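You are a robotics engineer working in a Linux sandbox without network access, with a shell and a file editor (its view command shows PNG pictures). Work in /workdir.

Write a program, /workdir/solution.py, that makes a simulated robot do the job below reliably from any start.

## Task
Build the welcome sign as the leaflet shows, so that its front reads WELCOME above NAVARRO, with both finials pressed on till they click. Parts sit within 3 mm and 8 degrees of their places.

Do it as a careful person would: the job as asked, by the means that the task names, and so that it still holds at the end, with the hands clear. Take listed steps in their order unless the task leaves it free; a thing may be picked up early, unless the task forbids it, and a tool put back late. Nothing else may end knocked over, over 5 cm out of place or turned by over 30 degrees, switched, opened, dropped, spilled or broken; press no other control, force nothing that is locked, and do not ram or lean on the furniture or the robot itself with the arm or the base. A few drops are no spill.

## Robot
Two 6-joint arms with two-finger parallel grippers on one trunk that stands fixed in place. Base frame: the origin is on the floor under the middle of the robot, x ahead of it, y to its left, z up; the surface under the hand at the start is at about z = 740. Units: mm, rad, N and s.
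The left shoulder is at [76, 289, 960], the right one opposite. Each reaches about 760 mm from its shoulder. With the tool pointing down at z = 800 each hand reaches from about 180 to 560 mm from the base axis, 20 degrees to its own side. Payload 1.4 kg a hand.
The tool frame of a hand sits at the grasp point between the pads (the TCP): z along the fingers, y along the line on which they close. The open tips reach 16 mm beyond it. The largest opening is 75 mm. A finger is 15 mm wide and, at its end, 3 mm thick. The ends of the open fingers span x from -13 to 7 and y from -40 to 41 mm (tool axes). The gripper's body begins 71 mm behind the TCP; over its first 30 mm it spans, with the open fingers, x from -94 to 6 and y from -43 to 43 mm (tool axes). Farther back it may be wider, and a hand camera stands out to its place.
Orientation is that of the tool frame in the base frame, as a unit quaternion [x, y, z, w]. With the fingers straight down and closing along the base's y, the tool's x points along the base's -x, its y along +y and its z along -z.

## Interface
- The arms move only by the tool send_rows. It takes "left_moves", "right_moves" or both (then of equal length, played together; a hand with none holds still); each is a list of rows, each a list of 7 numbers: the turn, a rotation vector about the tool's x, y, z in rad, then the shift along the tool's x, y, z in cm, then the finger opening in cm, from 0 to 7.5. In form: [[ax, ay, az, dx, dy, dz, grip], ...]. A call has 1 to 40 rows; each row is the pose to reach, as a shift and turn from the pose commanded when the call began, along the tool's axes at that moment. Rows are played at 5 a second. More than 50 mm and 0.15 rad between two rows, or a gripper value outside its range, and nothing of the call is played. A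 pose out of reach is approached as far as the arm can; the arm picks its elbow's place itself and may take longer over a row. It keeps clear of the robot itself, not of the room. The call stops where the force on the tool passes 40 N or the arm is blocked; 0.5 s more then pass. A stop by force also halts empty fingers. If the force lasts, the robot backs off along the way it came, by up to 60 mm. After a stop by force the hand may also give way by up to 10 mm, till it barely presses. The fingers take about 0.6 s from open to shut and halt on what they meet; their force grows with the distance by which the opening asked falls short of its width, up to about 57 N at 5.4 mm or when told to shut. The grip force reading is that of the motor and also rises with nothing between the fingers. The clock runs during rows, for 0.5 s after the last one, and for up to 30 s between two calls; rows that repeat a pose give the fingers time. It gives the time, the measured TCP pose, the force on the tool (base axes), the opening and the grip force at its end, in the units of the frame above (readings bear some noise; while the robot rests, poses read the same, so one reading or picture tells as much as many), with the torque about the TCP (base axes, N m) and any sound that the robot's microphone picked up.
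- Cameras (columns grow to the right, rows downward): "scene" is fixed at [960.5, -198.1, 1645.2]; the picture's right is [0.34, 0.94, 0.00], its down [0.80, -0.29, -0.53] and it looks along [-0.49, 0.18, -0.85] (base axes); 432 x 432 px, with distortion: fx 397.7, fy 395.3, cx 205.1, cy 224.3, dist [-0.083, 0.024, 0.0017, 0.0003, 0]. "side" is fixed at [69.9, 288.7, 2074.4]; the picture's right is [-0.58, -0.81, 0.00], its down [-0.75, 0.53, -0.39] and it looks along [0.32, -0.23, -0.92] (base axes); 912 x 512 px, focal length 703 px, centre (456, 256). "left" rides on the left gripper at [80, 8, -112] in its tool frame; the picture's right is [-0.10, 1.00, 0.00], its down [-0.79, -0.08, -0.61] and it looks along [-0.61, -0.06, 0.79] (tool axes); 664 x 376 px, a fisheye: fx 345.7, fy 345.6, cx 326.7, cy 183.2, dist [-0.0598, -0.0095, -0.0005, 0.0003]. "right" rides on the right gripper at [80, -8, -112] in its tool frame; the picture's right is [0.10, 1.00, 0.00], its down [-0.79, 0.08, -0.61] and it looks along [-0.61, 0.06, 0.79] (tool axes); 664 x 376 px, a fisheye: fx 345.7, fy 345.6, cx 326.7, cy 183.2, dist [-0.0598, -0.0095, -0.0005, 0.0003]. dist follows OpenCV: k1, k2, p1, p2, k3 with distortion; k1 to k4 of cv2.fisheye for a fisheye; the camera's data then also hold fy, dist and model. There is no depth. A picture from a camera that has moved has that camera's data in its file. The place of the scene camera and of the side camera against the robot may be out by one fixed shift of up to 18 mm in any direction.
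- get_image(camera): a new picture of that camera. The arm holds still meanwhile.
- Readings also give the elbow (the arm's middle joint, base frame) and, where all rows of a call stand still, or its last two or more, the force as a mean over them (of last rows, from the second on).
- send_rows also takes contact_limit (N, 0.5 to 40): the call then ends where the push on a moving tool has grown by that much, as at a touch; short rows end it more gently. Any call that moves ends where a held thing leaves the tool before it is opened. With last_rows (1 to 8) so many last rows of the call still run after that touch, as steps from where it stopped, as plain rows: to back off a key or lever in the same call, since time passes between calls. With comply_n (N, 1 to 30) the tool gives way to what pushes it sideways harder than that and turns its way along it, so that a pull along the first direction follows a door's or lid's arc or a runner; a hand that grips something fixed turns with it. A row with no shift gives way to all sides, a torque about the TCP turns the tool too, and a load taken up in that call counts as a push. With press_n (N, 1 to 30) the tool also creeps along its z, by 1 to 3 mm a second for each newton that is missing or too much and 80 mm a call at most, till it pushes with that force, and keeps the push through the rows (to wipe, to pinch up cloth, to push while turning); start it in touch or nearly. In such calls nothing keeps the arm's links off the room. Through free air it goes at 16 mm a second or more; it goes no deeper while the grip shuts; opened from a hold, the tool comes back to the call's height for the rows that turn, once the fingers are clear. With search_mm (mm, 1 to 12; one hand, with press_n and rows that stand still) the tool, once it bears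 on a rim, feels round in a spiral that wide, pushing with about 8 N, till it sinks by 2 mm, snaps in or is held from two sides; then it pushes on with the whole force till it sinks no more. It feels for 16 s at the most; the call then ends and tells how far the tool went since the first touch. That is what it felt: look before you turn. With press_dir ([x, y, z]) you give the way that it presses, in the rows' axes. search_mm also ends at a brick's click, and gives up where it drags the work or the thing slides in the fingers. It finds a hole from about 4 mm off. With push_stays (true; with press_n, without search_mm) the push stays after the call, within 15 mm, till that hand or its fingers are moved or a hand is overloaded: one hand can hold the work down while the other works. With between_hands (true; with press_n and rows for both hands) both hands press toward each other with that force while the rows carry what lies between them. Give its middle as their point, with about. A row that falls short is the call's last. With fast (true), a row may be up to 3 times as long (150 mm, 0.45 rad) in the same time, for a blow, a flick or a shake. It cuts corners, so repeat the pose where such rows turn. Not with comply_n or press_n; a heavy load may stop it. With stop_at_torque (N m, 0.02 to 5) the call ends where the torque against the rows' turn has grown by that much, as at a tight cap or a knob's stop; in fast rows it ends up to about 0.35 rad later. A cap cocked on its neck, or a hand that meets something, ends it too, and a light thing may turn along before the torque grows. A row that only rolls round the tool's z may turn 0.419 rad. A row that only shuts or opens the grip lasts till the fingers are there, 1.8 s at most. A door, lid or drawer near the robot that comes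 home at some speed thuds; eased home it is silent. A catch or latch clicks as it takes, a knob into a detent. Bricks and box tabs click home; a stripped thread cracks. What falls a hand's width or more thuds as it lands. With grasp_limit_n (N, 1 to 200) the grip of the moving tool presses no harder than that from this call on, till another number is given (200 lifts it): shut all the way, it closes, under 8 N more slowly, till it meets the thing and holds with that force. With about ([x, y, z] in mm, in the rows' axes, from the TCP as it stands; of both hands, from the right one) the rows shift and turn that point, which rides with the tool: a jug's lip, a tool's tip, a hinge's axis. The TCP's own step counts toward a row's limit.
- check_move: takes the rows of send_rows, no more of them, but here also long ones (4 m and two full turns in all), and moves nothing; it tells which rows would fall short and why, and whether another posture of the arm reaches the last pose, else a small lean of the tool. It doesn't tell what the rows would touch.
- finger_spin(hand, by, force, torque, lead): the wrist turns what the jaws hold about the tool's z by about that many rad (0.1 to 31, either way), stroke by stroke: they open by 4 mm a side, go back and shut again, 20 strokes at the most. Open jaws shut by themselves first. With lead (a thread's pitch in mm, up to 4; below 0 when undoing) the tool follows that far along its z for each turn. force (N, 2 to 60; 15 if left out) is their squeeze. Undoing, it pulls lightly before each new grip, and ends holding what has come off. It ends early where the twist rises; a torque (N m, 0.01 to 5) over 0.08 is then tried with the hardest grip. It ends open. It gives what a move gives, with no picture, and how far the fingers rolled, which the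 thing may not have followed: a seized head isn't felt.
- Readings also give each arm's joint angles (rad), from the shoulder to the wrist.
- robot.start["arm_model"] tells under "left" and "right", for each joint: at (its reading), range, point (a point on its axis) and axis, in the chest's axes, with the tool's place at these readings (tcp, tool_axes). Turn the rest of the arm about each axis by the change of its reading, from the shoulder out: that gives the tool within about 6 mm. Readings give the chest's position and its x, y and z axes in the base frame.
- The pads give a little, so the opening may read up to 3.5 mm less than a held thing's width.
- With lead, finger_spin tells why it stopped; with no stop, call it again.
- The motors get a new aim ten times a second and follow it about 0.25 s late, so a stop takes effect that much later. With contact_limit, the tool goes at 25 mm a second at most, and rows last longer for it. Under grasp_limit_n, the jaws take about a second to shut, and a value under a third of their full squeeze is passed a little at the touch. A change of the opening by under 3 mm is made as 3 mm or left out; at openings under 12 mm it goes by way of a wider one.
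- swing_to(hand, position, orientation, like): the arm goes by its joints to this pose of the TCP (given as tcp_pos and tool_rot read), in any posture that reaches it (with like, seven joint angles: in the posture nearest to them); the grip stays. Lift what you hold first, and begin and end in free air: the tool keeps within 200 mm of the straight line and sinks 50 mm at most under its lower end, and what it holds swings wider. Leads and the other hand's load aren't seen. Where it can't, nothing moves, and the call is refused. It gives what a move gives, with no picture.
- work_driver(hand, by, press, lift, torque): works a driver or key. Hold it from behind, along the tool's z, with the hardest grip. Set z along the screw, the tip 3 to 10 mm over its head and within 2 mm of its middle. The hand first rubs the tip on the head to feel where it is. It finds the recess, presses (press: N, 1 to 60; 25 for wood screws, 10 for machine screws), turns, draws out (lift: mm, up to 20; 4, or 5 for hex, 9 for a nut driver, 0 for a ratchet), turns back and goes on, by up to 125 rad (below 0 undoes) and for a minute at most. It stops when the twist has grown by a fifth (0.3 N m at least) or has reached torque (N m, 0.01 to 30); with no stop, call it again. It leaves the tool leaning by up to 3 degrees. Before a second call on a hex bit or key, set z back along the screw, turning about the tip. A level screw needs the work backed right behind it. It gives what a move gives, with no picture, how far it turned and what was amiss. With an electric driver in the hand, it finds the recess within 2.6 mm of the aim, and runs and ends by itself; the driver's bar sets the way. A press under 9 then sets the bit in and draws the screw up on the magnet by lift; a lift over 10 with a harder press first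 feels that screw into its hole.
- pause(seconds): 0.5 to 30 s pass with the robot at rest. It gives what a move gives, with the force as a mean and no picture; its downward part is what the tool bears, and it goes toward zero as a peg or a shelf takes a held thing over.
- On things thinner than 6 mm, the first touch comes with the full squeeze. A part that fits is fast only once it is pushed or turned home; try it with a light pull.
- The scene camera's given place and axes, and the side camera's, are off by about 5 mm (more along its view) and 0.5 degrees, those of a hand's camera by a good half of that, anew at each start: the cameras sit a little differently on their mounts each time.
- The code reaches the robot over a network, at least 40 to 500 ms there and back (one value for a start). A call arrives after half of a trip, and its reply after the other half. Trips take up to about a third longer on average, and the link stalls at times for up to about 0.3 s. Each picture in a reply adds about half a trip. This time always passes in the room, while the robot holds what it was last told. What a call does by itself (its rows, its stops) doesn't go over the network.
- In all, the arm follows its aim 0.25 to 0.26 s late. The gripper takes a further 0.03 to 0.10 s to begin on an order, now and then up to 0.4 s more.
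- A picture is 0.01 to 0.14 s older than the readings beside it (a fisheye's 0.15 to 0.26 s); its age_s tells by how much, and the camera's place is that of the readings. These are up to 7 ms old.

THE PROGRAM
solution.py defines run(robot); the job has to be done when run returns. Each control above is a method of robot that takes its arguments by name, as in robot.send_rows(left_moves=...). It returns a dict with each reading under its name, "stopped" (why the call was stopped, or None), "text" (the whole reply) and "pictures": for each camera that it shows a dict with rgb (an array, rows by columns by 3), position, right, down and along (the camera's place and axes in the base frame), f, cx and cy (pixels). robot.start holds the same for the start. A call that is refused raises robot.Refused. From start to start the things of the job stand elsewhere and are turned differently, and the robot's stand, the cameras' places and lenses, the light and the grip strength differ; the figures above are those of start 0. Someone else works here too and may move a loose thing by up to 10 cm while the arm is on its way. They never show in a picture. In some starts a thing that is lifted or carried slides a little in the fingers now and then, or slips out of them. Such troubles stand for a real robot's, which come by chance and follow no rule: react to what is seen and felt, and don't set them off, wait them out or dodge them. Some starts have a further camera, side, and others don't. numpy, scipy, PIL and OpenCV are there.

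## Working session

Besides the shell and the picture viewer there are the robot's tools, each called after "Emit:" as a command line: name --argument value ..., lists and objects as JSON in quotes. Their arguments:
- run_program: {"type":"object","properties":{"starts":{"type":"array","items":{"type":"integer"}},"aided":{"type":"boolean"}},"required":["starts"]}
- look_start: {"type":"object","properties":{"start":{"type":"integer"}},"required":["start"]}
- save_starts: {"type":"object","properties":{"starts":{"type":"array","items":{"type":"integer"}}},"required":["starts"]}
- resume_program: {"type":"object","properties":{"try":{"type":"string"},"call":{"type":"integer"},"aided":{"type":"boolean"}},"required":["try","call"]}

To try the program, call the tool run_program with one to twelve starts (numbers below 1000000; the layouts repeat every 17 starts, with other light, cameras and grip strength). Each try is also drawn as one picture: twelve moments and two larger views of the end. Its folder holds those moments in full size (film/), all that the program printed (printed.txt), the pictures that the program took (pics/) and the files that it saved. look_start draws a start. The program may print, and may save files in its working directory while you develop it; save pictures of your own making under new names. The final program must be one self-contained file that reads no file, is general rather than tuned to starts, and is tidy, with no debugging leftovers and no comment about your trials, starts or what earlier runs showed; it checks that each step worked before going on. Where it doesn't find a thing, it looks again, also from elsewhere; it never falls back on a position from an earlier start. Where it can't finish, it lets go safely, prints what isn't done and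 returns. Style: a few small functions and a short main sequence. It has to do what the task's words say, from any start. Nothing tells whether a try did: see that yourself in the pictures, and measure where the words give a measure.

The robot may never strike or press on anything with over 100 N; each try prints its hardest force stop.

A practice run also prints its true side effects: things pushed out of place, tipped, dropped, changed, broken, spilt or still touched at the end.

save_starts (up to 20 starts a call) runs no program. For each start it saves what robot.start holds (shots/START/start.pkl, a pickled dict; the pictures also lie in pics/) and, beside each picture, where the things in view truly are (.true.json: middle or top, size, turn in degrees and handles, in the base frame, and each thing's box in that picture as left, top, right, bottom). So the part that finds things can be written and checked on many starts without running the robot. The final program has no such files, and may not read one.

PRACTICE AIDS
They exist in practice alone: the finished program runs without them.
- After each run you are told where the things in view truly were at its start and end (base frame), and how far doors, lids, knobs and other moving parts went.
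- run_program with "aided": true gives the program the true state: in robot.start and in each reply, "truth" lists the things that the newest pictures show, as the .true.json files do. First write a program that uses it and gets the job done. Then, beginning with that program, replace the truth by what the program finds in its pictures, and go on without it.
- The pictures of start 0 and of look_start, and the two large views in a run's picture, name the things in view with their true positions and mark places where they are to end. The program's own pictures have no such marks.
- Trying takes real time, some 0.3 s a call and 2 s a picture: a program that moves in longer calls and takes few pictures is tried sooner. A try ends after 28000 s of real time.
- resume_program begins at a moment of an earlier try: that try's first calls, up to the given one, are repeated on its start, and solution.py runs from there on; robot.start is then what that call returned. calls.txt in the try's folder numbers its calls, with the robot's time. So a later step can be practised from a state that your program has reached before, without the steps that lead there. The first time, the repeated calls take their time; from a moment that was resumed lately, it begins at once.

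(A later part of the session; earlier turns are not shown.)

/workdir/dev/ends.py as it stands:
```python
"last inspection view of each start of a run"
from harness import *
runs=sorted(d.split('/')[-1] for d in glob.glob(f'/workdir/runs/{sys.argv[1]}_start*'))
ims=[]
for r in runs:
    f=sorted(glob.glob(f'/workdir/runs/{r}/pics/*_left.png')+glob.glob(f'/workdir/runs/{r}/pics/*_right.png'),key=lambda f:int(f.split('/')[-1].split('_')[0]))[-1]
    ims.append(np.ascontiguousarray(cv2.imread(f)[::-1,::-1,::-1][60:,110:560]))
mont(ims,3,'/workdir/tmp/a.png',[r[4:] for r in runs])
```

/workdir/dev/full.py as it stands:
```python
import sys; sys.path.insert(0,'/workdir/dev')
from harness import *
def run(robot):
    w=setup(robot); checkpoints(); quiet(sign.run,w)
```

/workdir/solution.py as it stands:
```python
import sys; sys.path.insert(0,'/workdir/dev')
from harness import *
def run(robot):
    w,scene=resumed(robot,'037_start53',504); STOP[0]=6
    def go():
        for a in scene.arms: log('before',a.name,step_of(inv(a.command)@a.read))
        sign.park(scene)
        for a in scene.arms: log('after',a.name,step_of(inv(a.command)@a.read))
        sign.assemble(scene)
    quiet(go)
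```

Emit:
resume_program --try "037_start53" --call 504

```text
start 53: the program ran to its end; ended at 1423 s after 90 calls; force stops 0; side effects: none; picture: runs/038_start53/film.png
truly, at the start (base frame, mm): sign base middle [505.0, 11.0, 753.0], turned -94.0 degrees; sign post middle [674.0, 288.0, 808.0], turned -66.0 degrees; sign post middle [703.0, 224.0, 808.0], turned -66.0 degrees; letter rail middle [375.0, 4.0, 751.0], turned -98.0 degrees; letter block middle [560.0, -369.0, 763.0], turned -114.0 degrees; letter block middle [505.0, 347.0, 763.0], turned -71.0 degrees; letter block middle [446.0, -428.0, 763.0], turned -63.0 degrees; letter block middle [402.0, 257.0, 763.0], turned -87.0 degrees; letter block middle [616.0, -173.0, 763.0], turned -83.0 degrees; letter block middle [485.0, 234.0, 763.0], turned -107.0 degrees; letter block middle [442.0, -274.0, 763.0], turned -107.0 degrees; letter block middle [578.0, 342.0, 763.0], turned -123.0 degrees; letter block middle [538.0, -226.0, 763.0], turned -61.0 degrees; letter block middle [324.0, 246.0, 763.0], turned -118.0 degrees; letter block middle [521.0, 292.0, 763.0], turned -61.0 degrees; letter block middle [444.0, -220.0, 763.0], turned -118.0 degrees
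truly, at the end (base frame, mm): sign base middle [442.0, 0.0, 753.0], turned -90.0 degrees; sign post middle [475.0, 150.0, 808.0], turned -90.0 degrees; sign post middle [476.0, -150.0, 808.0], turned -180.0 degrees; letter rail middle [475.0, -1.0, 843.0], turned -90.0 degrees; letter block middle [474.0, 113.0, 865.0], turned -90.0 degrees; letter block middle [505.0, 347.0, 763.0], turned -71.0 degrees; letter block middle [446.0, -428.0, 763.0], turned -63.0 degrees; letter block middle [402.0, 257.0, 763.0], turned -87.0 degrees; letter block middle [408.0, -114.0, 777.0], turned -89.0 degrees; letter block middle [485.0, 240.0, 763.0], turned -113.0 degrees; letter block middle [442.0, -274.0, 763.0], turned -107.0 degrees; letter block middle [407.0, 114.0, 777.0], turned -90.0 degrees; letter block middle [407.0, 76.0, 777.0], turned -91.0 degrees; letter block middle [407.0, 38.0, 777.0], turned -91.0 degrees; letter block middle [408.0, 0.0, 777.0], turned -91.0 degrees; letter block middle [408.0, -76.0, 777.0], turned -90.0 degrees
[594 1423s] == advance 6
STUCK stop for dev
```

```bash
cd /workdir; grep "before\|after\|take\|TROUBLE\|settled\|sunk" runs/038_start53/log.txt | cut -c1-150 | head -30
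```

```text
[504 0s] before left [-1.67  0.06 -1.45  0.08 -0.06 -0.02]
[504 0s] before right [ 3.2  -4.73 16.43 -0.41  0.06  0.15]
[508 1197s] after left [ 0.64 -0.28 -0.18 -0.07  0.17  0.13]
[508 1197s] after right [ 0.87  0.25  1.44 -0.19  0.18 -0.08]
[508 1197s] take finial right [ 634.4 -317.9  750.3]/-40.3/86.0 lean 12.09 final False
[510 1208s]    settled [0.52 0.28 1.03] [0. 0. 0. 0. 0. 0.]
[518 1226s]    settled [-0.11  0.21  0.16] [ 0.05 -0.11  0.07 -0.09 -0.08 -0.01]
[519 1229s]    sunk 1.06
[522 1235s] take finial right [ 374.5 -453.1  750.8]/-115.2/86.0 lean 33.50 final False
[524 1242s]    settled [-0.57  0.49  0.06] [ 0.01 -0.11  0.06 -0.01 -0.    0.12]
[532 1262s]    settled [ 1.23 -0.9   0.29] [-0.   -0.19  0.22 -0.09  0.    0.07]
[533 1265s]    sunk 0.61
[536 1271s] take finial right [ 367.4 -464.9  740. ]/160.0/0.0 lean 20.00 final True
[538 1281s]    settled [ 0.06 -0.71 -1.22] [-0.05 -0.08 -0.06  0.14  0.21 -0.16]
[546 1300s]    settled [0.53 0.72 3.67] [ 0.    0.02  0.01 -0.08 -0.04 -0.08]
[547 1303s]    settled [ 0.92 -0.8  -0.15] [ 0.06 -0.17 -0.2   0.1  -0.08 -0.09]
[553 1317s] take finial right [ 478.1 -149.   854. ]/-70.1/0.0 lean 8.00 final False
[555 1322s]    settled [-1.27  0.23 -2.86] [-0.06 -0.11 -0.28  0.09 -0.02 -0.01]
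[556 1326s]    settled [-0.05  0.53 -0.03] [-0.   -0.13  0.19 -0.19 -0.06  0.08]
[563 1340s] take letter W right [ 562.8 -370.8  738.8]/-115.3/0.5 lean 25.54 final True
[565 1349s]    settled [ 0.16 -0.58 -0.44] [ 0.01 -0.2   0.32 -0.32  0.02  0.14]
[573 1366s]    settled [-0.01  0.02  0.19] [ 0.02 -0.16  0.32 -0.39 -0.13  0.07]
[574 1369s]    sunk 0.46
[577 1375s] take letter W left [ 312.2 -193.2  739.9]/-133.6/0.0 lean 25.00 final True
[580 1391s]    settled [-1.34 -0.35  0.67] [ 0.19 -0.12  0.17 -0.25 -0.09  0.08]
[588 1408s]    settled [-0.47  0.16  0.08] [ 0.07 -0.11  0.03 -0.04 -0.01  0.05]
```

```bash
cd /workdir; cp dev/full.py solution.py; cp -r src tmp/src_039; df -h /workdir | tail -1; du -sh runs
```

```text
/dev/vda        252G  7.9G   74G  10% /
6.3G	runs
```

Emit:
run_program --starts '[55,56,57,58,59,60,61,62]'

```text
start 55: the program ran to its end; ended at 1264 s after 530 calls; force stops 0; side effects: none; picture: runs/039_start55/film.png
truly, at the start (base frame, mm): sign base middle [425.0, -18.0, 753.0], turned -93.0 degrees; sign post middle [585.0, 338.0, 808.0], turned -86.0 degrees; sign post middle [590.0, 268.0, 808.0], turned -86.0 degrees; letter rail middle [297.0, -21.0, 751.0], turned -94.0 degrees; letter block middle [304.0, -343.0, 763.0], turned -89.0 degrees; letter block middle [485.0, 238.0, 763.0], turned -127.0 degrees; letter block middle [225.0, -257.0, 763.0], turned -74.0 degrees; letter block middle [380.0, 276.0, 763.0], turned -86.0 degrees; letter block middle [557.0, -255.0, 763.0], turned -88.0 degrees; letter block middle [440.0, 224.0, 763.0], turned -78.0 degrees; letter block middle [430.0, -245.0, 763.0], turned -109.0 degrees; letter block middle [426.0, 348.0, 763.0], turned -118.0 degrees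; letter block middle [479.0, -278.0, 763.0], turned -80.0 degrees; letter block middle [271.0, 289.0, 763.0], turned -83.0 degrees; letter block middle [554.0, 184.0, 763.0], turned -67.0 degrees; letter block middle [445.0, -329.0, 763.0], turned -94.0 degrees
truly, at the end (base frame, mm): sign base middle [422.0, -19.0, 753.0], turned -93.0 degrees; sign post middle [463.0, 129.0, 808.0], turned -93.0 degrees; sign post middle [449.0, -170.0, 808.0], turned 87.0 degrees; letter rail middle [456.0, -20.0, 843.0], turned -93.0 degrees; letter block middle [461.0, 94.0, 865.0], turned -93.0 degrees; letter block middle [460.0, 56.0, 865.0], turned -93.0 degrees; letter block middle [457.0, 18.0, 865.0], turned -93.0 degrees; letter block middle [456.0, -20.0, 865.0], turned -93.0 degrees; letter block middle [383.0, -131.0, 777.0], turned -93.0 degrees; letter block middle [452.0, -95.0, 865.0], turned -93.0 degrees; letter block middle [450.0, -134.0, 865.0], turned -93.0 degrees; letter block middle [394.0, 97.0, 777.0], turned -94.0 degrees; letter block middle [388.0, -17.0, 777.0], turned -94.0 degrees; letter block middle [391.0, 21.0, 777.0], turned -93.0 degrees; letter block middle [392.0, 59.0, 777.0], turned -94.0 degrees; letter block middle [385.0, -93.0, 777.0], turned -94.0 degrees
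[526 1249s]    reads letter E E 0.53
The sign is built.

start 56: the program ran to its end; ended at 1383 s after 573 calls; force stops 0; side effects: none; picture: runs/039_start56/film.png
truly, at the start (base frame, mm): sign base middle [559.0, 114.0, 753.0], turned -92.0 degrees; sign post middle [758.0, 407.0, 808.0], turned -61.0 degrees; sign post middle [792.0, 346.0, 808.0], turned -61.0 degrees; letter rail middle [418.0, 37.0, 751.0], turned -74.0 degrees; letter block middle [529.0, -286.0, 763.0], turned -56.0 degrees; letter block middle [611.0, 392.0, 763.0], turned -78.0 degrees; letter block middle [531.0, -341.0, 763.0], turned -105.0 degrees; letter block middle [469.0, 286.0, 763.0], turned -94.0 degrees; letter block middle [532.0, -153.0, 763.0], turned -78.0 degrees; letter block middle [663.0, 295.0, 763.0], turned -75.0 degrees; letter block middle [443.0, -182.0, 763.0], turned -103.0 degrees; letter block middle [452.0, 422.0, 763.0], turned -90.0 degrees; letter block middle [450.0, -237.0, 763.0], turned -76.0 degrees; letter block middle [480.0, 476.0, 763.0], turned -81.0 degrees; letter block middle [444.0, 363.0, 763.0], turned -85.0 degrees; letter block middle [654.0, -155.0, 763.0], turned -126.0 degrees
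truly, at the end (base frame, mm): sign base middle [453.0, 43.0, 753.0], turned -95.0 degrees; sign post middle [475.0, -110.0, 808.0], turned 176.0 degrees; sign post middle [498.0, 190.0, 808.0], turned -94.0 degrees; letter rail middle [486.0, 41.0, 843.0], turned -94.0 degrees; letter block middle [495.0, 154.0, 865.0], turned -95.0 degrees; letter block middle [492.0, 117.0, 865.0], turned -95.0 degrees; letter block middle [489.0, 79.0, 865.0], turned -95.0 degrees; letter block middle [486.0, 41.0, 865.0], turned -94.0 degrees; letter block middle [410.0, -69.0, 777.0], turned -95.0 degrees; letter block middle [481.0, -35.0, 865.0], turned -95.0 degrees; letter block middle [477.0, -73.0, 865.0], turned -94.0 degrees; letter block middle [428.0, 160.0, 777.0], turned -94.0 degrees; letter block middle [419.0, 46.0, 777.0], turned -96.0 degrees; letter block middle [422.0, 84.0, 777.0], turned -95.0 degrees; letter block middle [425.0, 122.0, 777.0], turned -95.0 degrees; letter block middle [413.0, -30.0, 777.0], turned -96.0 degrees
[569 1368s]    reads letter M M 0.41
The sign is built.

start 57: the program ran to its end; ended at 1515 s after 591 calls; force stops 0; side effects: none; picture: runs/039_start57/film.png
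truly, at the start (base frame, mm): sign base middle [534.0, 100.0, 753.0], turned -80.0 degrees; sign post middle [706.0, 401.0, 808.0], turned -65.0 degrees; sign post middle [735.0, 338.0, 808.0], turned -65.0 degrees; letter rail middle [369.0, 12.0, 751.0], turned -95.0 degrees; letter block middle [606.0, -282.0, 763.0], turned -58.0 degrees; letter block middle [598.0, 350.0, 763.0], turned -59.0 degrees; letter block middle [476.0, -289.0, 763.0], turned -82.0 degrees; letter block middle [301.0, 385.0, 763.0], turned -101.0 degrees; letter block middle [482.0, -133.0, 763.0], turned -80.0 degrees; letter block middle [539.0, 326.0, 763.0], turned -53.0 degrees; letter block middle [565.0, -184.0, 763.0], turned -102.0 degrees; letter block middle [601.0, 458.0, 763.0], turned -124.0 degrees; letter block middle [432.0, -264.0, 763.0], turned -96.0 degrees; letter block middle [444.0, 486.0, 763.0], turned -63.0 degrees; letter block middle [510.0, 385.0, 763.0], turned -105.0 degrees; letter block middle [566.0, -116.0, 763.0], turned -120.0 degrees
truly, at the end (base frame, mm): sign base middle [470.0, 80.0, 753.0], turned -89.0 degrees; sign post middle [500.0, 230.0, 808.0], turned -89.0 degrees; sign post middle [507.0, -69.0, 808.0], turned -179.0 degrees; letter rail middle [503.0, 81.0, 843.0], turned -89.0 degrees; letter block middle [500.0, 195.0, 865.0], turned -88.0 degrees; letter block middle [501.0, 157.0, 865.0], turned -89.0 degrees; letter block middle [502.0, 119.0, 865.0], turned -88.0 degrees; letter block middle [503.0, 81.0, 865.0], turned -88.0 degrees; letter block middle [439.0, -35.0, 777.0], turned -88.0 degrees; letter block middle [505.0, 6.0, 865.0], turned -89.0 degrees; letter block middle [506.0, -33.0, 865.0], turned -87.0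 degrees; letter block middle [433.0, 193.0, 777.0], turned -89.0 degrees; letter block middle [436.0, 79.0, 777.0], turned -90.0 degrees; letter block middle [435.0, 117.0, 777.0], turned -89.0 degrees; letter block middle [434.0, 155.0, 777.0], turned -89.0 degrees; letter block middle [438.0, 3.0, 777.0], turned -90.0 degrees
[316 771s] TROUBLE the finial is not where it was
[372 906s] TROUBLE the fingers did not close on the finial
[587 1499s]    reads letter O O 0.57
The sign is built.

start 58: the program ran to its end; ended at 1232 s after 537 calls; force stops 0; side effects: none; picture: runs/039_start58/film.png
truly, at the start (base frame, mm): sign base middle [555.0, 49.0, 753.0], turned -107.0 degrees; sign post middle [593.0, 404.0, 808.0], turned -94.0 degrees; sign post middle [589.0, 334.0, 808.0], turned -94.0 degrees; letter rail middle [382.0, 17.0, 751.0], turned -88.0 degrees; letter block middle [480.0, -305.0, 763.0], turned -60.0 degrees; letter block middle [486.0, 386.0, 763.0], turned -100.0 degrees; letter block middle [454.0, -386.0, 763.0], turned -94.0 degrees; letter block middle [381.0, 317.0, 763.0], turned -67.0 degrees; letter block middle [558.0, -180.0, 763.0], turned -92.0 degrees; letter block middle [483.0, 267.0, 763.0], turned -97.0 degrees; letter block middle [402.0, -239.0, 763.0], turned -92.0 degrees; letter block middle [482.0, 476.0, 763.0], turned -93.0 degrees; letter block middle [562.0, -304.0, 763.0], turned -76.0 degrees; letter block middle [435.0, 385.0, 763.0], turned -122.0 degrees; letter block middle [520.0, 291.0, 763.0], turned -94.0 degrees; letter block middle [468.0, -209.0, 763.0], turned -102.0 degrees
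truly, at the end (base frame, mm): sign base middle [444.0, 12.0, 753.0], turned -88.0 degrees; sign post middle [471.0, 163.0, 808.0], turned -88.0 degrees; sign post middle [484.0, -137.0, 808.0], turned -178.0 degrees; letter rail middle [478.0, 13.0, 843.0], turned -87.0 degrees; letter block middle [473.0, 127.0, 865.0], turned -87.0 degrees; letter block middle [475.0, 89.0, 865.0], turned -87.0 degrees; letter block middle [477.0, 51.0, 865.0], turned -87.0 degrees; letter block middle [478.0, 13.0, 865.0], turned -87.0 degrees; letter block middle [415.0, -104.0, 777.0], turned -86.0 degrees; letter block middle [482.0, -62.0, 865.0], turned -87.0 degrees; letter block middle [483.0, -101.0, 865.0], turned -87.0 degrees; letter block middle [405.0, 124.0, 777.0], turned -89.0 degrees; letter block middle [410.0, 10.0, 777.0], turned -88.0 degrees; letter block middle [409.0, 48.0, 777.0], turned -88.0 degrees; letter block middle [407.0, 86.0, 777.0], turned -89.0 degrees; letter block middle [414.0, -65.0, 777.0], turned -87.0 degrees
[319 693s] TROUBLE the finial is not where it was
[533 1216s]    reads letter L L 0.56
The sign is built.

start 59: the program ran to its end; ended at 1364 s after 598 calls; force stops 0; side effects: none; picture: runs/039_start59/film.png
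truly, at the start (base frame, mm): sign base middle [602.0, 49.0, 753.0], turned -80.0 degrees; sign post middle [642.0, 396.0, 808.0], turned -94.0 degrees; sign post middle [638.0, 326.0, 808.0], turned -94.0 degrees; letter rail middle [446.0, 10.0, 751.0], turned -100.0 degrees; letter block middle [571.0, -325.0, 763.0], turned -126.0 degrees; letter block middle [548.0, 403.0, 763.0], turned -79.0 degrees; letter block middle [406.0, -228.0, 763.0], turned -62.0 degrees; letter block middle [489.0, 360.0, 763.0], turned -107.0 degrees; letter block middle [553.0, -198.0, 763.0], turned -122.0 degrees; letter block middle [532.0, 266.0, 763.0], turned -79.0 degrees; letter block middle [485.0, -226.0, 763.0], turned -126.0 degrees; letter block middle [438.0, 464.0, 763.0], turned -59.0 degrees; letter block middle [476.0, -301.0, 763.0], turned -78.0 degrees; letter block middle [434.0, 331.0, 763.0], turned -64.0 degrees; letter block middle [552.0, 342.0, 763.0], turned -92.0 degrees; letter block middle [615.0, -184.0, 763.0], turned -80.0 degrees
truly, at the end (base frame, mm): sign base middle [451.0, 4.0, 753.0], turned -88.0 degrees; sign post middle [480.0, 155.0, 808.0], turned -88.0 degrees; sign post middle [490.0, -145.0, 808.0], turned -178.0 degrees; letter rail middle [485.0, 5.0, 843.0], turned -88.0 degrees; letter block middle [481.0, 119.0, 865.0], turned -88.0 degrees; letter block middle [482.0, 81.0, 865.0], turned -88.0 degrees; letter block middle [484.0, 43.0, 865.0], turned -88.0 degrees; letter block middle [484.0, 5.0, 865.0], turned -88.0 degrees; letter block middle [421.0, -112.0, 777.0], turned -88.0 degrees; letter block middle [487.0, -71.0, 865.0], turned -88.0 degrees; letter block middle [488.0, -109.0, 865.0], turned -88.0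 degrees; letter block middle [414.0, 117.0, 777.0], turned -88.0 degrees; letter block middle [417.0, 3.0, 777.0], turned -89.0 degrees; letter block middle [416.0, 41.0, 777.0], turned -88.0 degrees; letter block middle [414.0, 79.0, 777.0], turned -89.0 degrees; letter block middle [420.0, -73.0, 777.0], turned -89.0 degrees
[364 793s] TROUBLE the finial is not where it was
[594 1349s]    reads letter E E 0.50
The sign is built.

start 60: the program ran to its end; ended at 1210 s after 518 calls; force stops 0; side effects: none; picture: runs/039_start60/film.png
truly, at the start (base frame, mm): sign base middle [567.0, 38.0, 753.0], turned -74.0 degrees; sign post middle [617.0, 367.0, 808.0], turned -97.0 degrees; sign post middle [608.0, 298.0, 808.0], turned -97.0 degrees; letter rail middle [367.0, 99.0, 751.0], turned -85.0 degrees; letter block middle [499.0, -323.0, 763.0], turned -124.0 degrees; letter block middle [477.0, 429.0, 763.0], turned -103.0 degrees; letter block middle [375.0, -282.0, 763.0], turned -105.0 degrees; letter block middle [358.0, 351.0, 763.0], turned -123.0 degrees; letter block middle [482.0, -203.0, 763.0], turned -111.0 degrees; letter block middle [495.0, 253.0, 763.0], turned -100.0 degrees; letter block middle [561.0, -199.0, 763.0], turned -112.0 degrees; letter block middle [541.0, 422.0, 763.0], turned -106.0 degrees; letter block middle [436.0, -329.0, 763.0], turned -112.0 degrees; letter block middle [419.0, 444.0, 763.0], turned -105.0 degrees; letter block middle [447.0, 371.0, 763.0], turned -121.0 degrees; letter block middle [410.0, -212.0, 763.0], turned -101.0 degrees
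truly, at the end (base frame, mm): sign base middle [479.0, 6.0, 753.0], turned -88.0 degrees; sign post middle [508.0, 158.0, 808.0], turned -88.0 degrees; sign post middle [517.0, -143.0, 808.0], turned 92.0 degrees; letter rail middle [512.0, 8.0, 843.0], turned -88.0 degrees; letter block middle [509.0, 122.0, 865.0], turned -88.0 degrees; letter block middle [510.0, 84.0, 865.0], turned -89.0 degrees; letter block middle [511.0, 46.0, 865.0], turned -89.0 degrees; letter block middle [513.0, 8.0, 865.0], turned -88.0 degrees; letter block middle [448.0, -109.0, 777.0], turned -89.0 degrees; letter block middle [515.0, -68.0, 865.0], turned -88.0 degrees; letter block middle [516.0, -106.0, 865.0], turned -89.0 degrees; letter block middle [442.0, 120.0, 777.0], turned -90.0 degrees; letter block middle [445.0, 6.0, 777.0], turned -89.0 degrees; letter block middle [444.0, 44.0, 777.0], turned -88.0 degrees; letter block middle [443.0, 82.0, 777.0], turned -90.0 degrees; letter block middle [447.0, -70.0, 777.0], turned -90.0 degrees
[514 1196s]    reads letter M M 0.43
The sign is built.

start 61: the program ran to its end; ended at 1444 s after 603 calls; force stops 0; side effects: none; picture: runs/039_start61/film.png
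truly, at the start (base frame, mm): sign base middle [525.0, 108.0, 753.0], turned -99.0 degrees; sign post middle [614.0, 427.0, 808.0], turned -97.0 degrees; sign post middle [606.0, 357.0, 808.0], turned -97.0 degrees; letter rail middle [391.0, -3.0, 751.0], turned -92.0 degrees; letter block middle [569.0, -246.0, 763.0], turned -56.0 degrees; letter block middle [473.0, 453.0, 763.0], turned -88.0 degrees; letter block middle [469.0, -316.0, 763.0], turned -118.0 degrees; letter block middle [355.0, 366.0, 763.0], turned -116.0 degrees; letter block middle [618.0, -111.0, 763.0], turned -115.0 degrees; letter block middle [404.0, 262.0, 763.0], turned -123.0 degrees; letter block middle [553.0, -146.0, 763.0], turned -68.0 degrees; letter block middle [525.0, 509.0, 763.0], turned -108.0 degrees; letter block middle [492.0, -118.0, 763.0], turned -78.0 degrees; letter block middle [324.0, 435.0, 763.0], turned -62.0 degrees; letter block middle [522.0, 325.0, 763.0], turned -77.0 degrees; letter block middle [524.0, -249.0, 763.0], turned -110.0 degrees
truly, at the end (base frame, mm): sign base middle [444.0, 17.0, 753.0], turned -89.0 degrees; sign post middle [476.0, 168.0, 808.0], turned -89.0 degrees; sign post middle [480.0, -132.0, 808.0], turned -89.0 degrees; letter rail middle [478.0, 18.0, 843.0], turned -89.0 degrees; letter block middle [476.0, 132.0, 865.0], turned -90.0 degrees; letter block middle [477.0, 94.0, 865.0], turned -89.0 degrees; letter block middle [477.0, 56.0, 865.0], turned -90.0 degrees; letter block middle [478.0, 18.0, 865.0], turned -89.0 degrees; letter block middle [412.0, -97.0, 777.0], turned -88.0 degrees; letter block middle [479.0, -58.0, 865.0], turned -89.0 degrees; letter block middle [479.0, -96.0, 865.0], turned -88.0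 degrees; letter block middle [409.0, 131.0, 777.0], turned -91.0 degrees; letter block middle [410.0, 17.0, 777.0], turned -91.0 degrees; letter block middle [410.0, 55.0, 777.0], turned -89.0 degrees; letter block middle [409.0, 93.0, 777.0], turned -91.0 degrees; letter block middle [411.0, -59.0, 777.0], turned -89.0 degrees
[264 573s] TROUBLE the letter O does not go into its place
[599 1429s]    reads letter E E 0.50
The sign is built.

start 62: the program ran to its end; ended at 1318 s after 550 calls; force stops 0; side effects: none; picture: runs/039_start62/film.png
truly, at the start (base frame, mm): sign base middle [474.0, -74.0, 753.0], turned -89.0 degrees; sign post middle [690.0, 257.0, 808.0], turned -101.0 degrees; sign post middle [676.0, 188.0, 808.0], turned -101.0 degrees; letter rail middle [331.0, -89.0, 751.0], turned -100.0 degrees; letter block middle [527.0, -355.0, 763.0], turned -67.0 degrees; letter block middle [347.0, 294.0, 763.0], turned -63.0 degrees; letter block middle [389.0, -457.0, 763.0], turned -109.0 degrees; letter block middle [396.0, 262.0, 763.0], turned -113.0 degrees; letter block middle [581.0, -193.0, 763.0], turned -110.0 degrees; letter block middle [571.0, 160.0, 763.0], turned -93.0 degrees; letter block middle [294.0, -297.0, 763.0], turned -68.0 degrees; letter block middle [475.0, 355.0, 763.0], turned -79.0 degrees; letter block middle [416.0, -403.0, 763.0], turned -119.0 degrees; letter block middle [353.0, 235.0, 763.0], turned -98.0 degrees; letter block middle [396.0, 133.0, 763.0], turned -117.0 degrees; letter block middle [430.0, -337.0, 763.0], turned -56.0 degrees
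truly, at the end (base frame, mm): sign base middle [472.0, -75.0, 753.0], turned -90.0 degrees; sign post middle [505.0, 75.0, 808.0], turned -180.0 degrees; sign post middle [507.0, -225.0, 808.0], turned -179.0 degrees; letter rail middle [506.0, -74.0, 843.0], turned -90.0 degrees; letter block middle [504.0, 40.0, 865.0], turned -89.0 degrees; letter block middle [505.0, 2.0, 865.0], turned -90.0 degrees; letter block middle [505.0, -36.0, 865.0], turned -90.0 degrees; letter block middle [506.0, -74.0, 865.0], turned -90.0 degrees; letter block middle [438.0, -189.0, 777.0], turned -89.0 degrees; letter block middle [506.0, -150.0, 865.0], turned -90.0 degrees; letter block middle [506.0, -188.0, 865.0], turned -90.0 degrees; letter block middle [437.0, 39.0, 777.0], turned -91.0 degrees; letter block middle [438.0, -75.0, 777.0], turned -91.0 degrees; letter block middle [438.0, -37.0, 777.0], turned -90.0 degrees; letter block middle [437.0, 1.0, 777.0], turned -91.0 degrees; letter block middle [439.0, -150.0, 777.0], turned -90.0 degrees
[546 1303s]    reads letter M M 0.41
The sign is built.
```

```bash
cd /workdir/dev; python3 ends.py 039; cd ../runs; for s in 57 58 59; do grep -B4 -A9 "TROUBLE the f" 039_start$s/log.txt | grep -v "settled\|sight base" | cut -c1-130; echo; done
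```

```text
[316 771s]    sight finial [ 0.  0.  0.  0.  0. -0.] 0.00 52
[316 771s] lost finial [ 367.7 -119.7  740. ]/-138.4/0.0
[316 771s] TROUBLE the finial is not where it was
[331 802s] stray [ 340. -174.  751.]
[337 812s]    seen finial [ 337.8 -174.1  739.7]/180.0/0.2 0.77
[337 812s]    seen finial [ 332.3 -176.   741.4]/179.3/10.1 0.75
[337 812s] found finial [ 337.8 -174.1  739.7]/180.0/0.2 0.77
[337 812s] == advance 9
[337 812s] take finial left [ 337.8 -174.1  739.7]/180.0/0.2 lean 25.11 final True
--
[370 900s]    sight finial [ 2.06 -5.89 -1.46 -0.01  0.01 -0.1 ] 0.50 22
[371 904s]    at grip [ 2.41  0.25  2.19 -0.11  0.38 -0.06]
[372 906s]    gripped 0.00 [ 1.64  0.76  1.61 -0.19  0.25 -0.05]
[372 906s] lost finial [ 593.2 -164.7  738.4]/-60.0/0.0
[372 906s] TROUBLE the fingers did not close on the finial
[389 938s] stray [728. 300. 751.]
[396 954s] stray [ 608. -158.  751.]
[403 970s]    seen finial [ 610.5 -155.9  739.8]/-89.9/0.3 0.91
[403 970s]    seen finial [ 596.3 -154.4  750.9]/-96.6/86.1 0.54
[403 970s]    seen finial [ 611.7 -158.7  738.5]/-90.1/1.4 0.79
[403 970s] found finial [ 610.5 -155.9  739.8]/-89.9/0.3 0.91
[403 970s] == advance 8

[319 693s]    sight finial [ 0.  0.  0.  0.  0. -0.] 0.00 52
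[319 693s] lost finial [ 351.8 -121.3  740. ]/-133.0/0.0
[319 693s] TROUBLE the finial is not where it was
[334 721s] stray [298. -48. 751.]
[340 729s]    seen finial [298.5 -47.1 740.1]/-130.2/0.4 0.81
[340 729s]    seen finial [298.  -47.6 740.3]/-130.0/1.9 0.77
[340 729s] found finial [298.5 -47.1 740.1]/-130.2/0.4 0.81
[340 729s] == advance 9
[340 729s] take finial left [298.5 -47.1 740.1]/-130.2/0.4 lean 14.63 final True

[360 783s] take finial right [ 679.8 -277.7  739.9]/-74.5/0.1 lean 35.03 final True
[364 793s]    sight finial [ 0.  0.  0.  0. -0. -0.] 0.00 53
[364 793s] lost finial [ 679.8 -277.7  739.9]/-74.5/0.1
[364 793s] TROUBLE the finial is not where it was
[379 818s] stray [ 738. -314.  751.]
[385 826s]    seen finial [ 727.4 -311.7  739.8]/-89.7/0.4 0.87
[385 826s]    seen finial [ 744.9 -316.   750.6]/-93.5/86.3 0.58
[385 826s]    seen finial [ 727.8 -312.   740.3]/-90.0/3.8 0.79
[385 826s]    seen finial [ 713.8 -314.5  752.2]/-85.1/88.3 0.55
[385 826s] found finial [ 727.4 -311.7  739.8]/-89.7/0.4 0.87
[385 826s] == advance 8
[385 826s] take finial right [ 727.4 -311.7  739.8]/30.3/0.4 lean 52.46 final False
```

View /workdir/tmp/a.png

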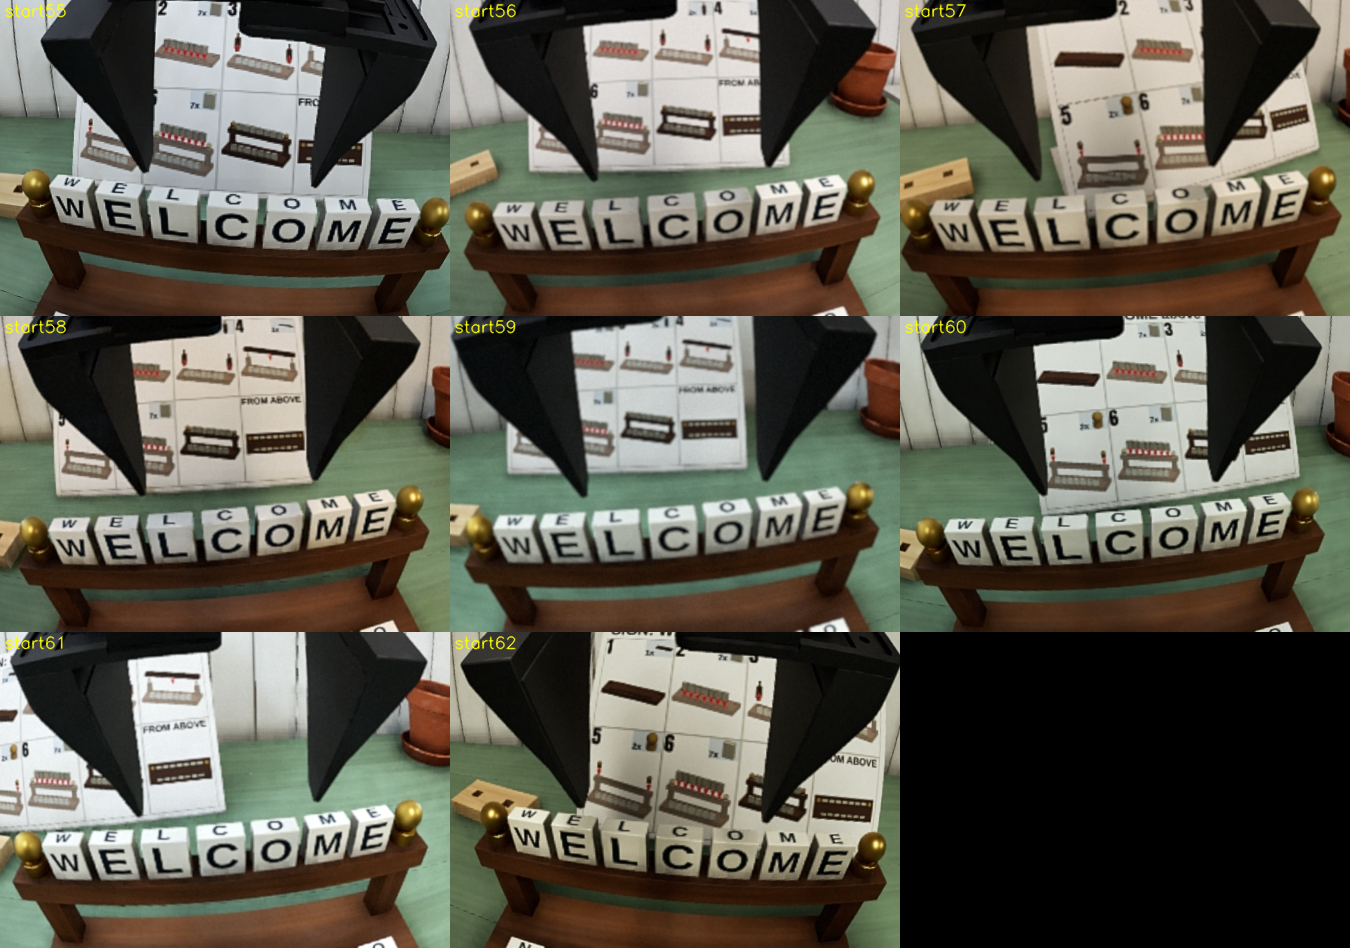

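```bash
cd /workdir/runs; grep -B48 -A32 "TROUBLE the l" 039_start61/log.txt | grep -v "settled\|sight" | cut -c1-130
```

```text
[228 473s]    sits letter R [ 0.83  0.08 -0.04  1.02 -0.03  0.55]
[228 473s] == advance 13
[228 473s] take letter O right [ 616.9 -107.9  739.8]/-115.9/0.3 lean 35.28 final True
[233 487s]    at grip [-0.09 -0.9   2.03  0.19  0.19  0.08]
[234 489s]    gripped 31.20 [-1.86 -0.34  0.48  0.18 -0.01  0.2 ]
[236 490s]    reads letter O O 0.54
[238 497s]    miss [  0.16  -2.8   10.65 -11.68  -0.09   0.14]
[242 508s]    miss [-0.61 -2.11 -0.88 -0.58 -0.29  0.21]
[243 516s]    seated? [ 0.41 -2.44  5.   -0.21 -0.3   0.35]
[246 520s]    miss [-2.81  3.67 11.37 -0.36  0.19  0.21]
[248 524s]    miss [-0.66  1.11 -0.01  0.37  0.07 -0.08]
[249 533s]    seated? [ 1.26 -2.61  5.13 -0.19 -0.35  0.11]
[252 537s]    miss [-2.48  3.94 10.52 -0.04  0.02  0.1 ]
[254 541s]    miss [ 0.13 -0.62 -1.31  1.04 -0.59  0.18]
[255 550s]    seated? [-0.03 -0.89  3.97 -0.33 -0.56  0.49]
[258 554s]    miss [-1.32  3.4  10.77  2.12  0.26 -0.38]
[260 558s]    miss [ 0.33 -2.56 -1.44 -4.56 -0.22  0.21]
[262 562s]    miss [ 0.84  1.38 -0.18  0.04 -0.05 -0.03]
[263 571s]    seated? [ 1.45 -0.22  5.    0.07 -0.4   0.31]
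[264 573s] TROUBLE the letter O does not go into its place
[270 591s]    sunk 1.33
[279 608s] == advance 13
[279 608s] take letter O right [ 371.8 -197.3  739.9]/-7.7/0.0 lean 25.00 final True
[284 624s]    at grip [ 0.2  -0.95  0.09  0.04  0.12 -0.19]
[285 626s]    gripped 31.20 [ 0.41 -1.07  0.11  0.2   0.11 -0.22]
[287 627s]    reads letter O O 0.65
[289 634s]    miss [-0.21  3.67 11.09 -0.    0.3  -0.06]
[291 638s]    miss [-1.03 -1.88 -0.55 -0.33  0.2  -0.27]
[292 647s]    seated? [-0.14 -1.5   0.27 -0.29 -0.11  0.14]
[296 652s]    sits letter O [0.74 0.25 0.04 1.16 0.   0.6 ]
[296 652s] == advance 12
[296 652s] take post left [607.5 362.7 749.4]/-5.8/0.2 lean 45.20 final False
[302 671s]    at grip [ 1.08  0.8  -0.38 -0.14  0.03 -0.28]
[303 672s]    gripped 23.00 [ 1.3   0.21 -0.05 -0.1   0.03 -0.17]
```

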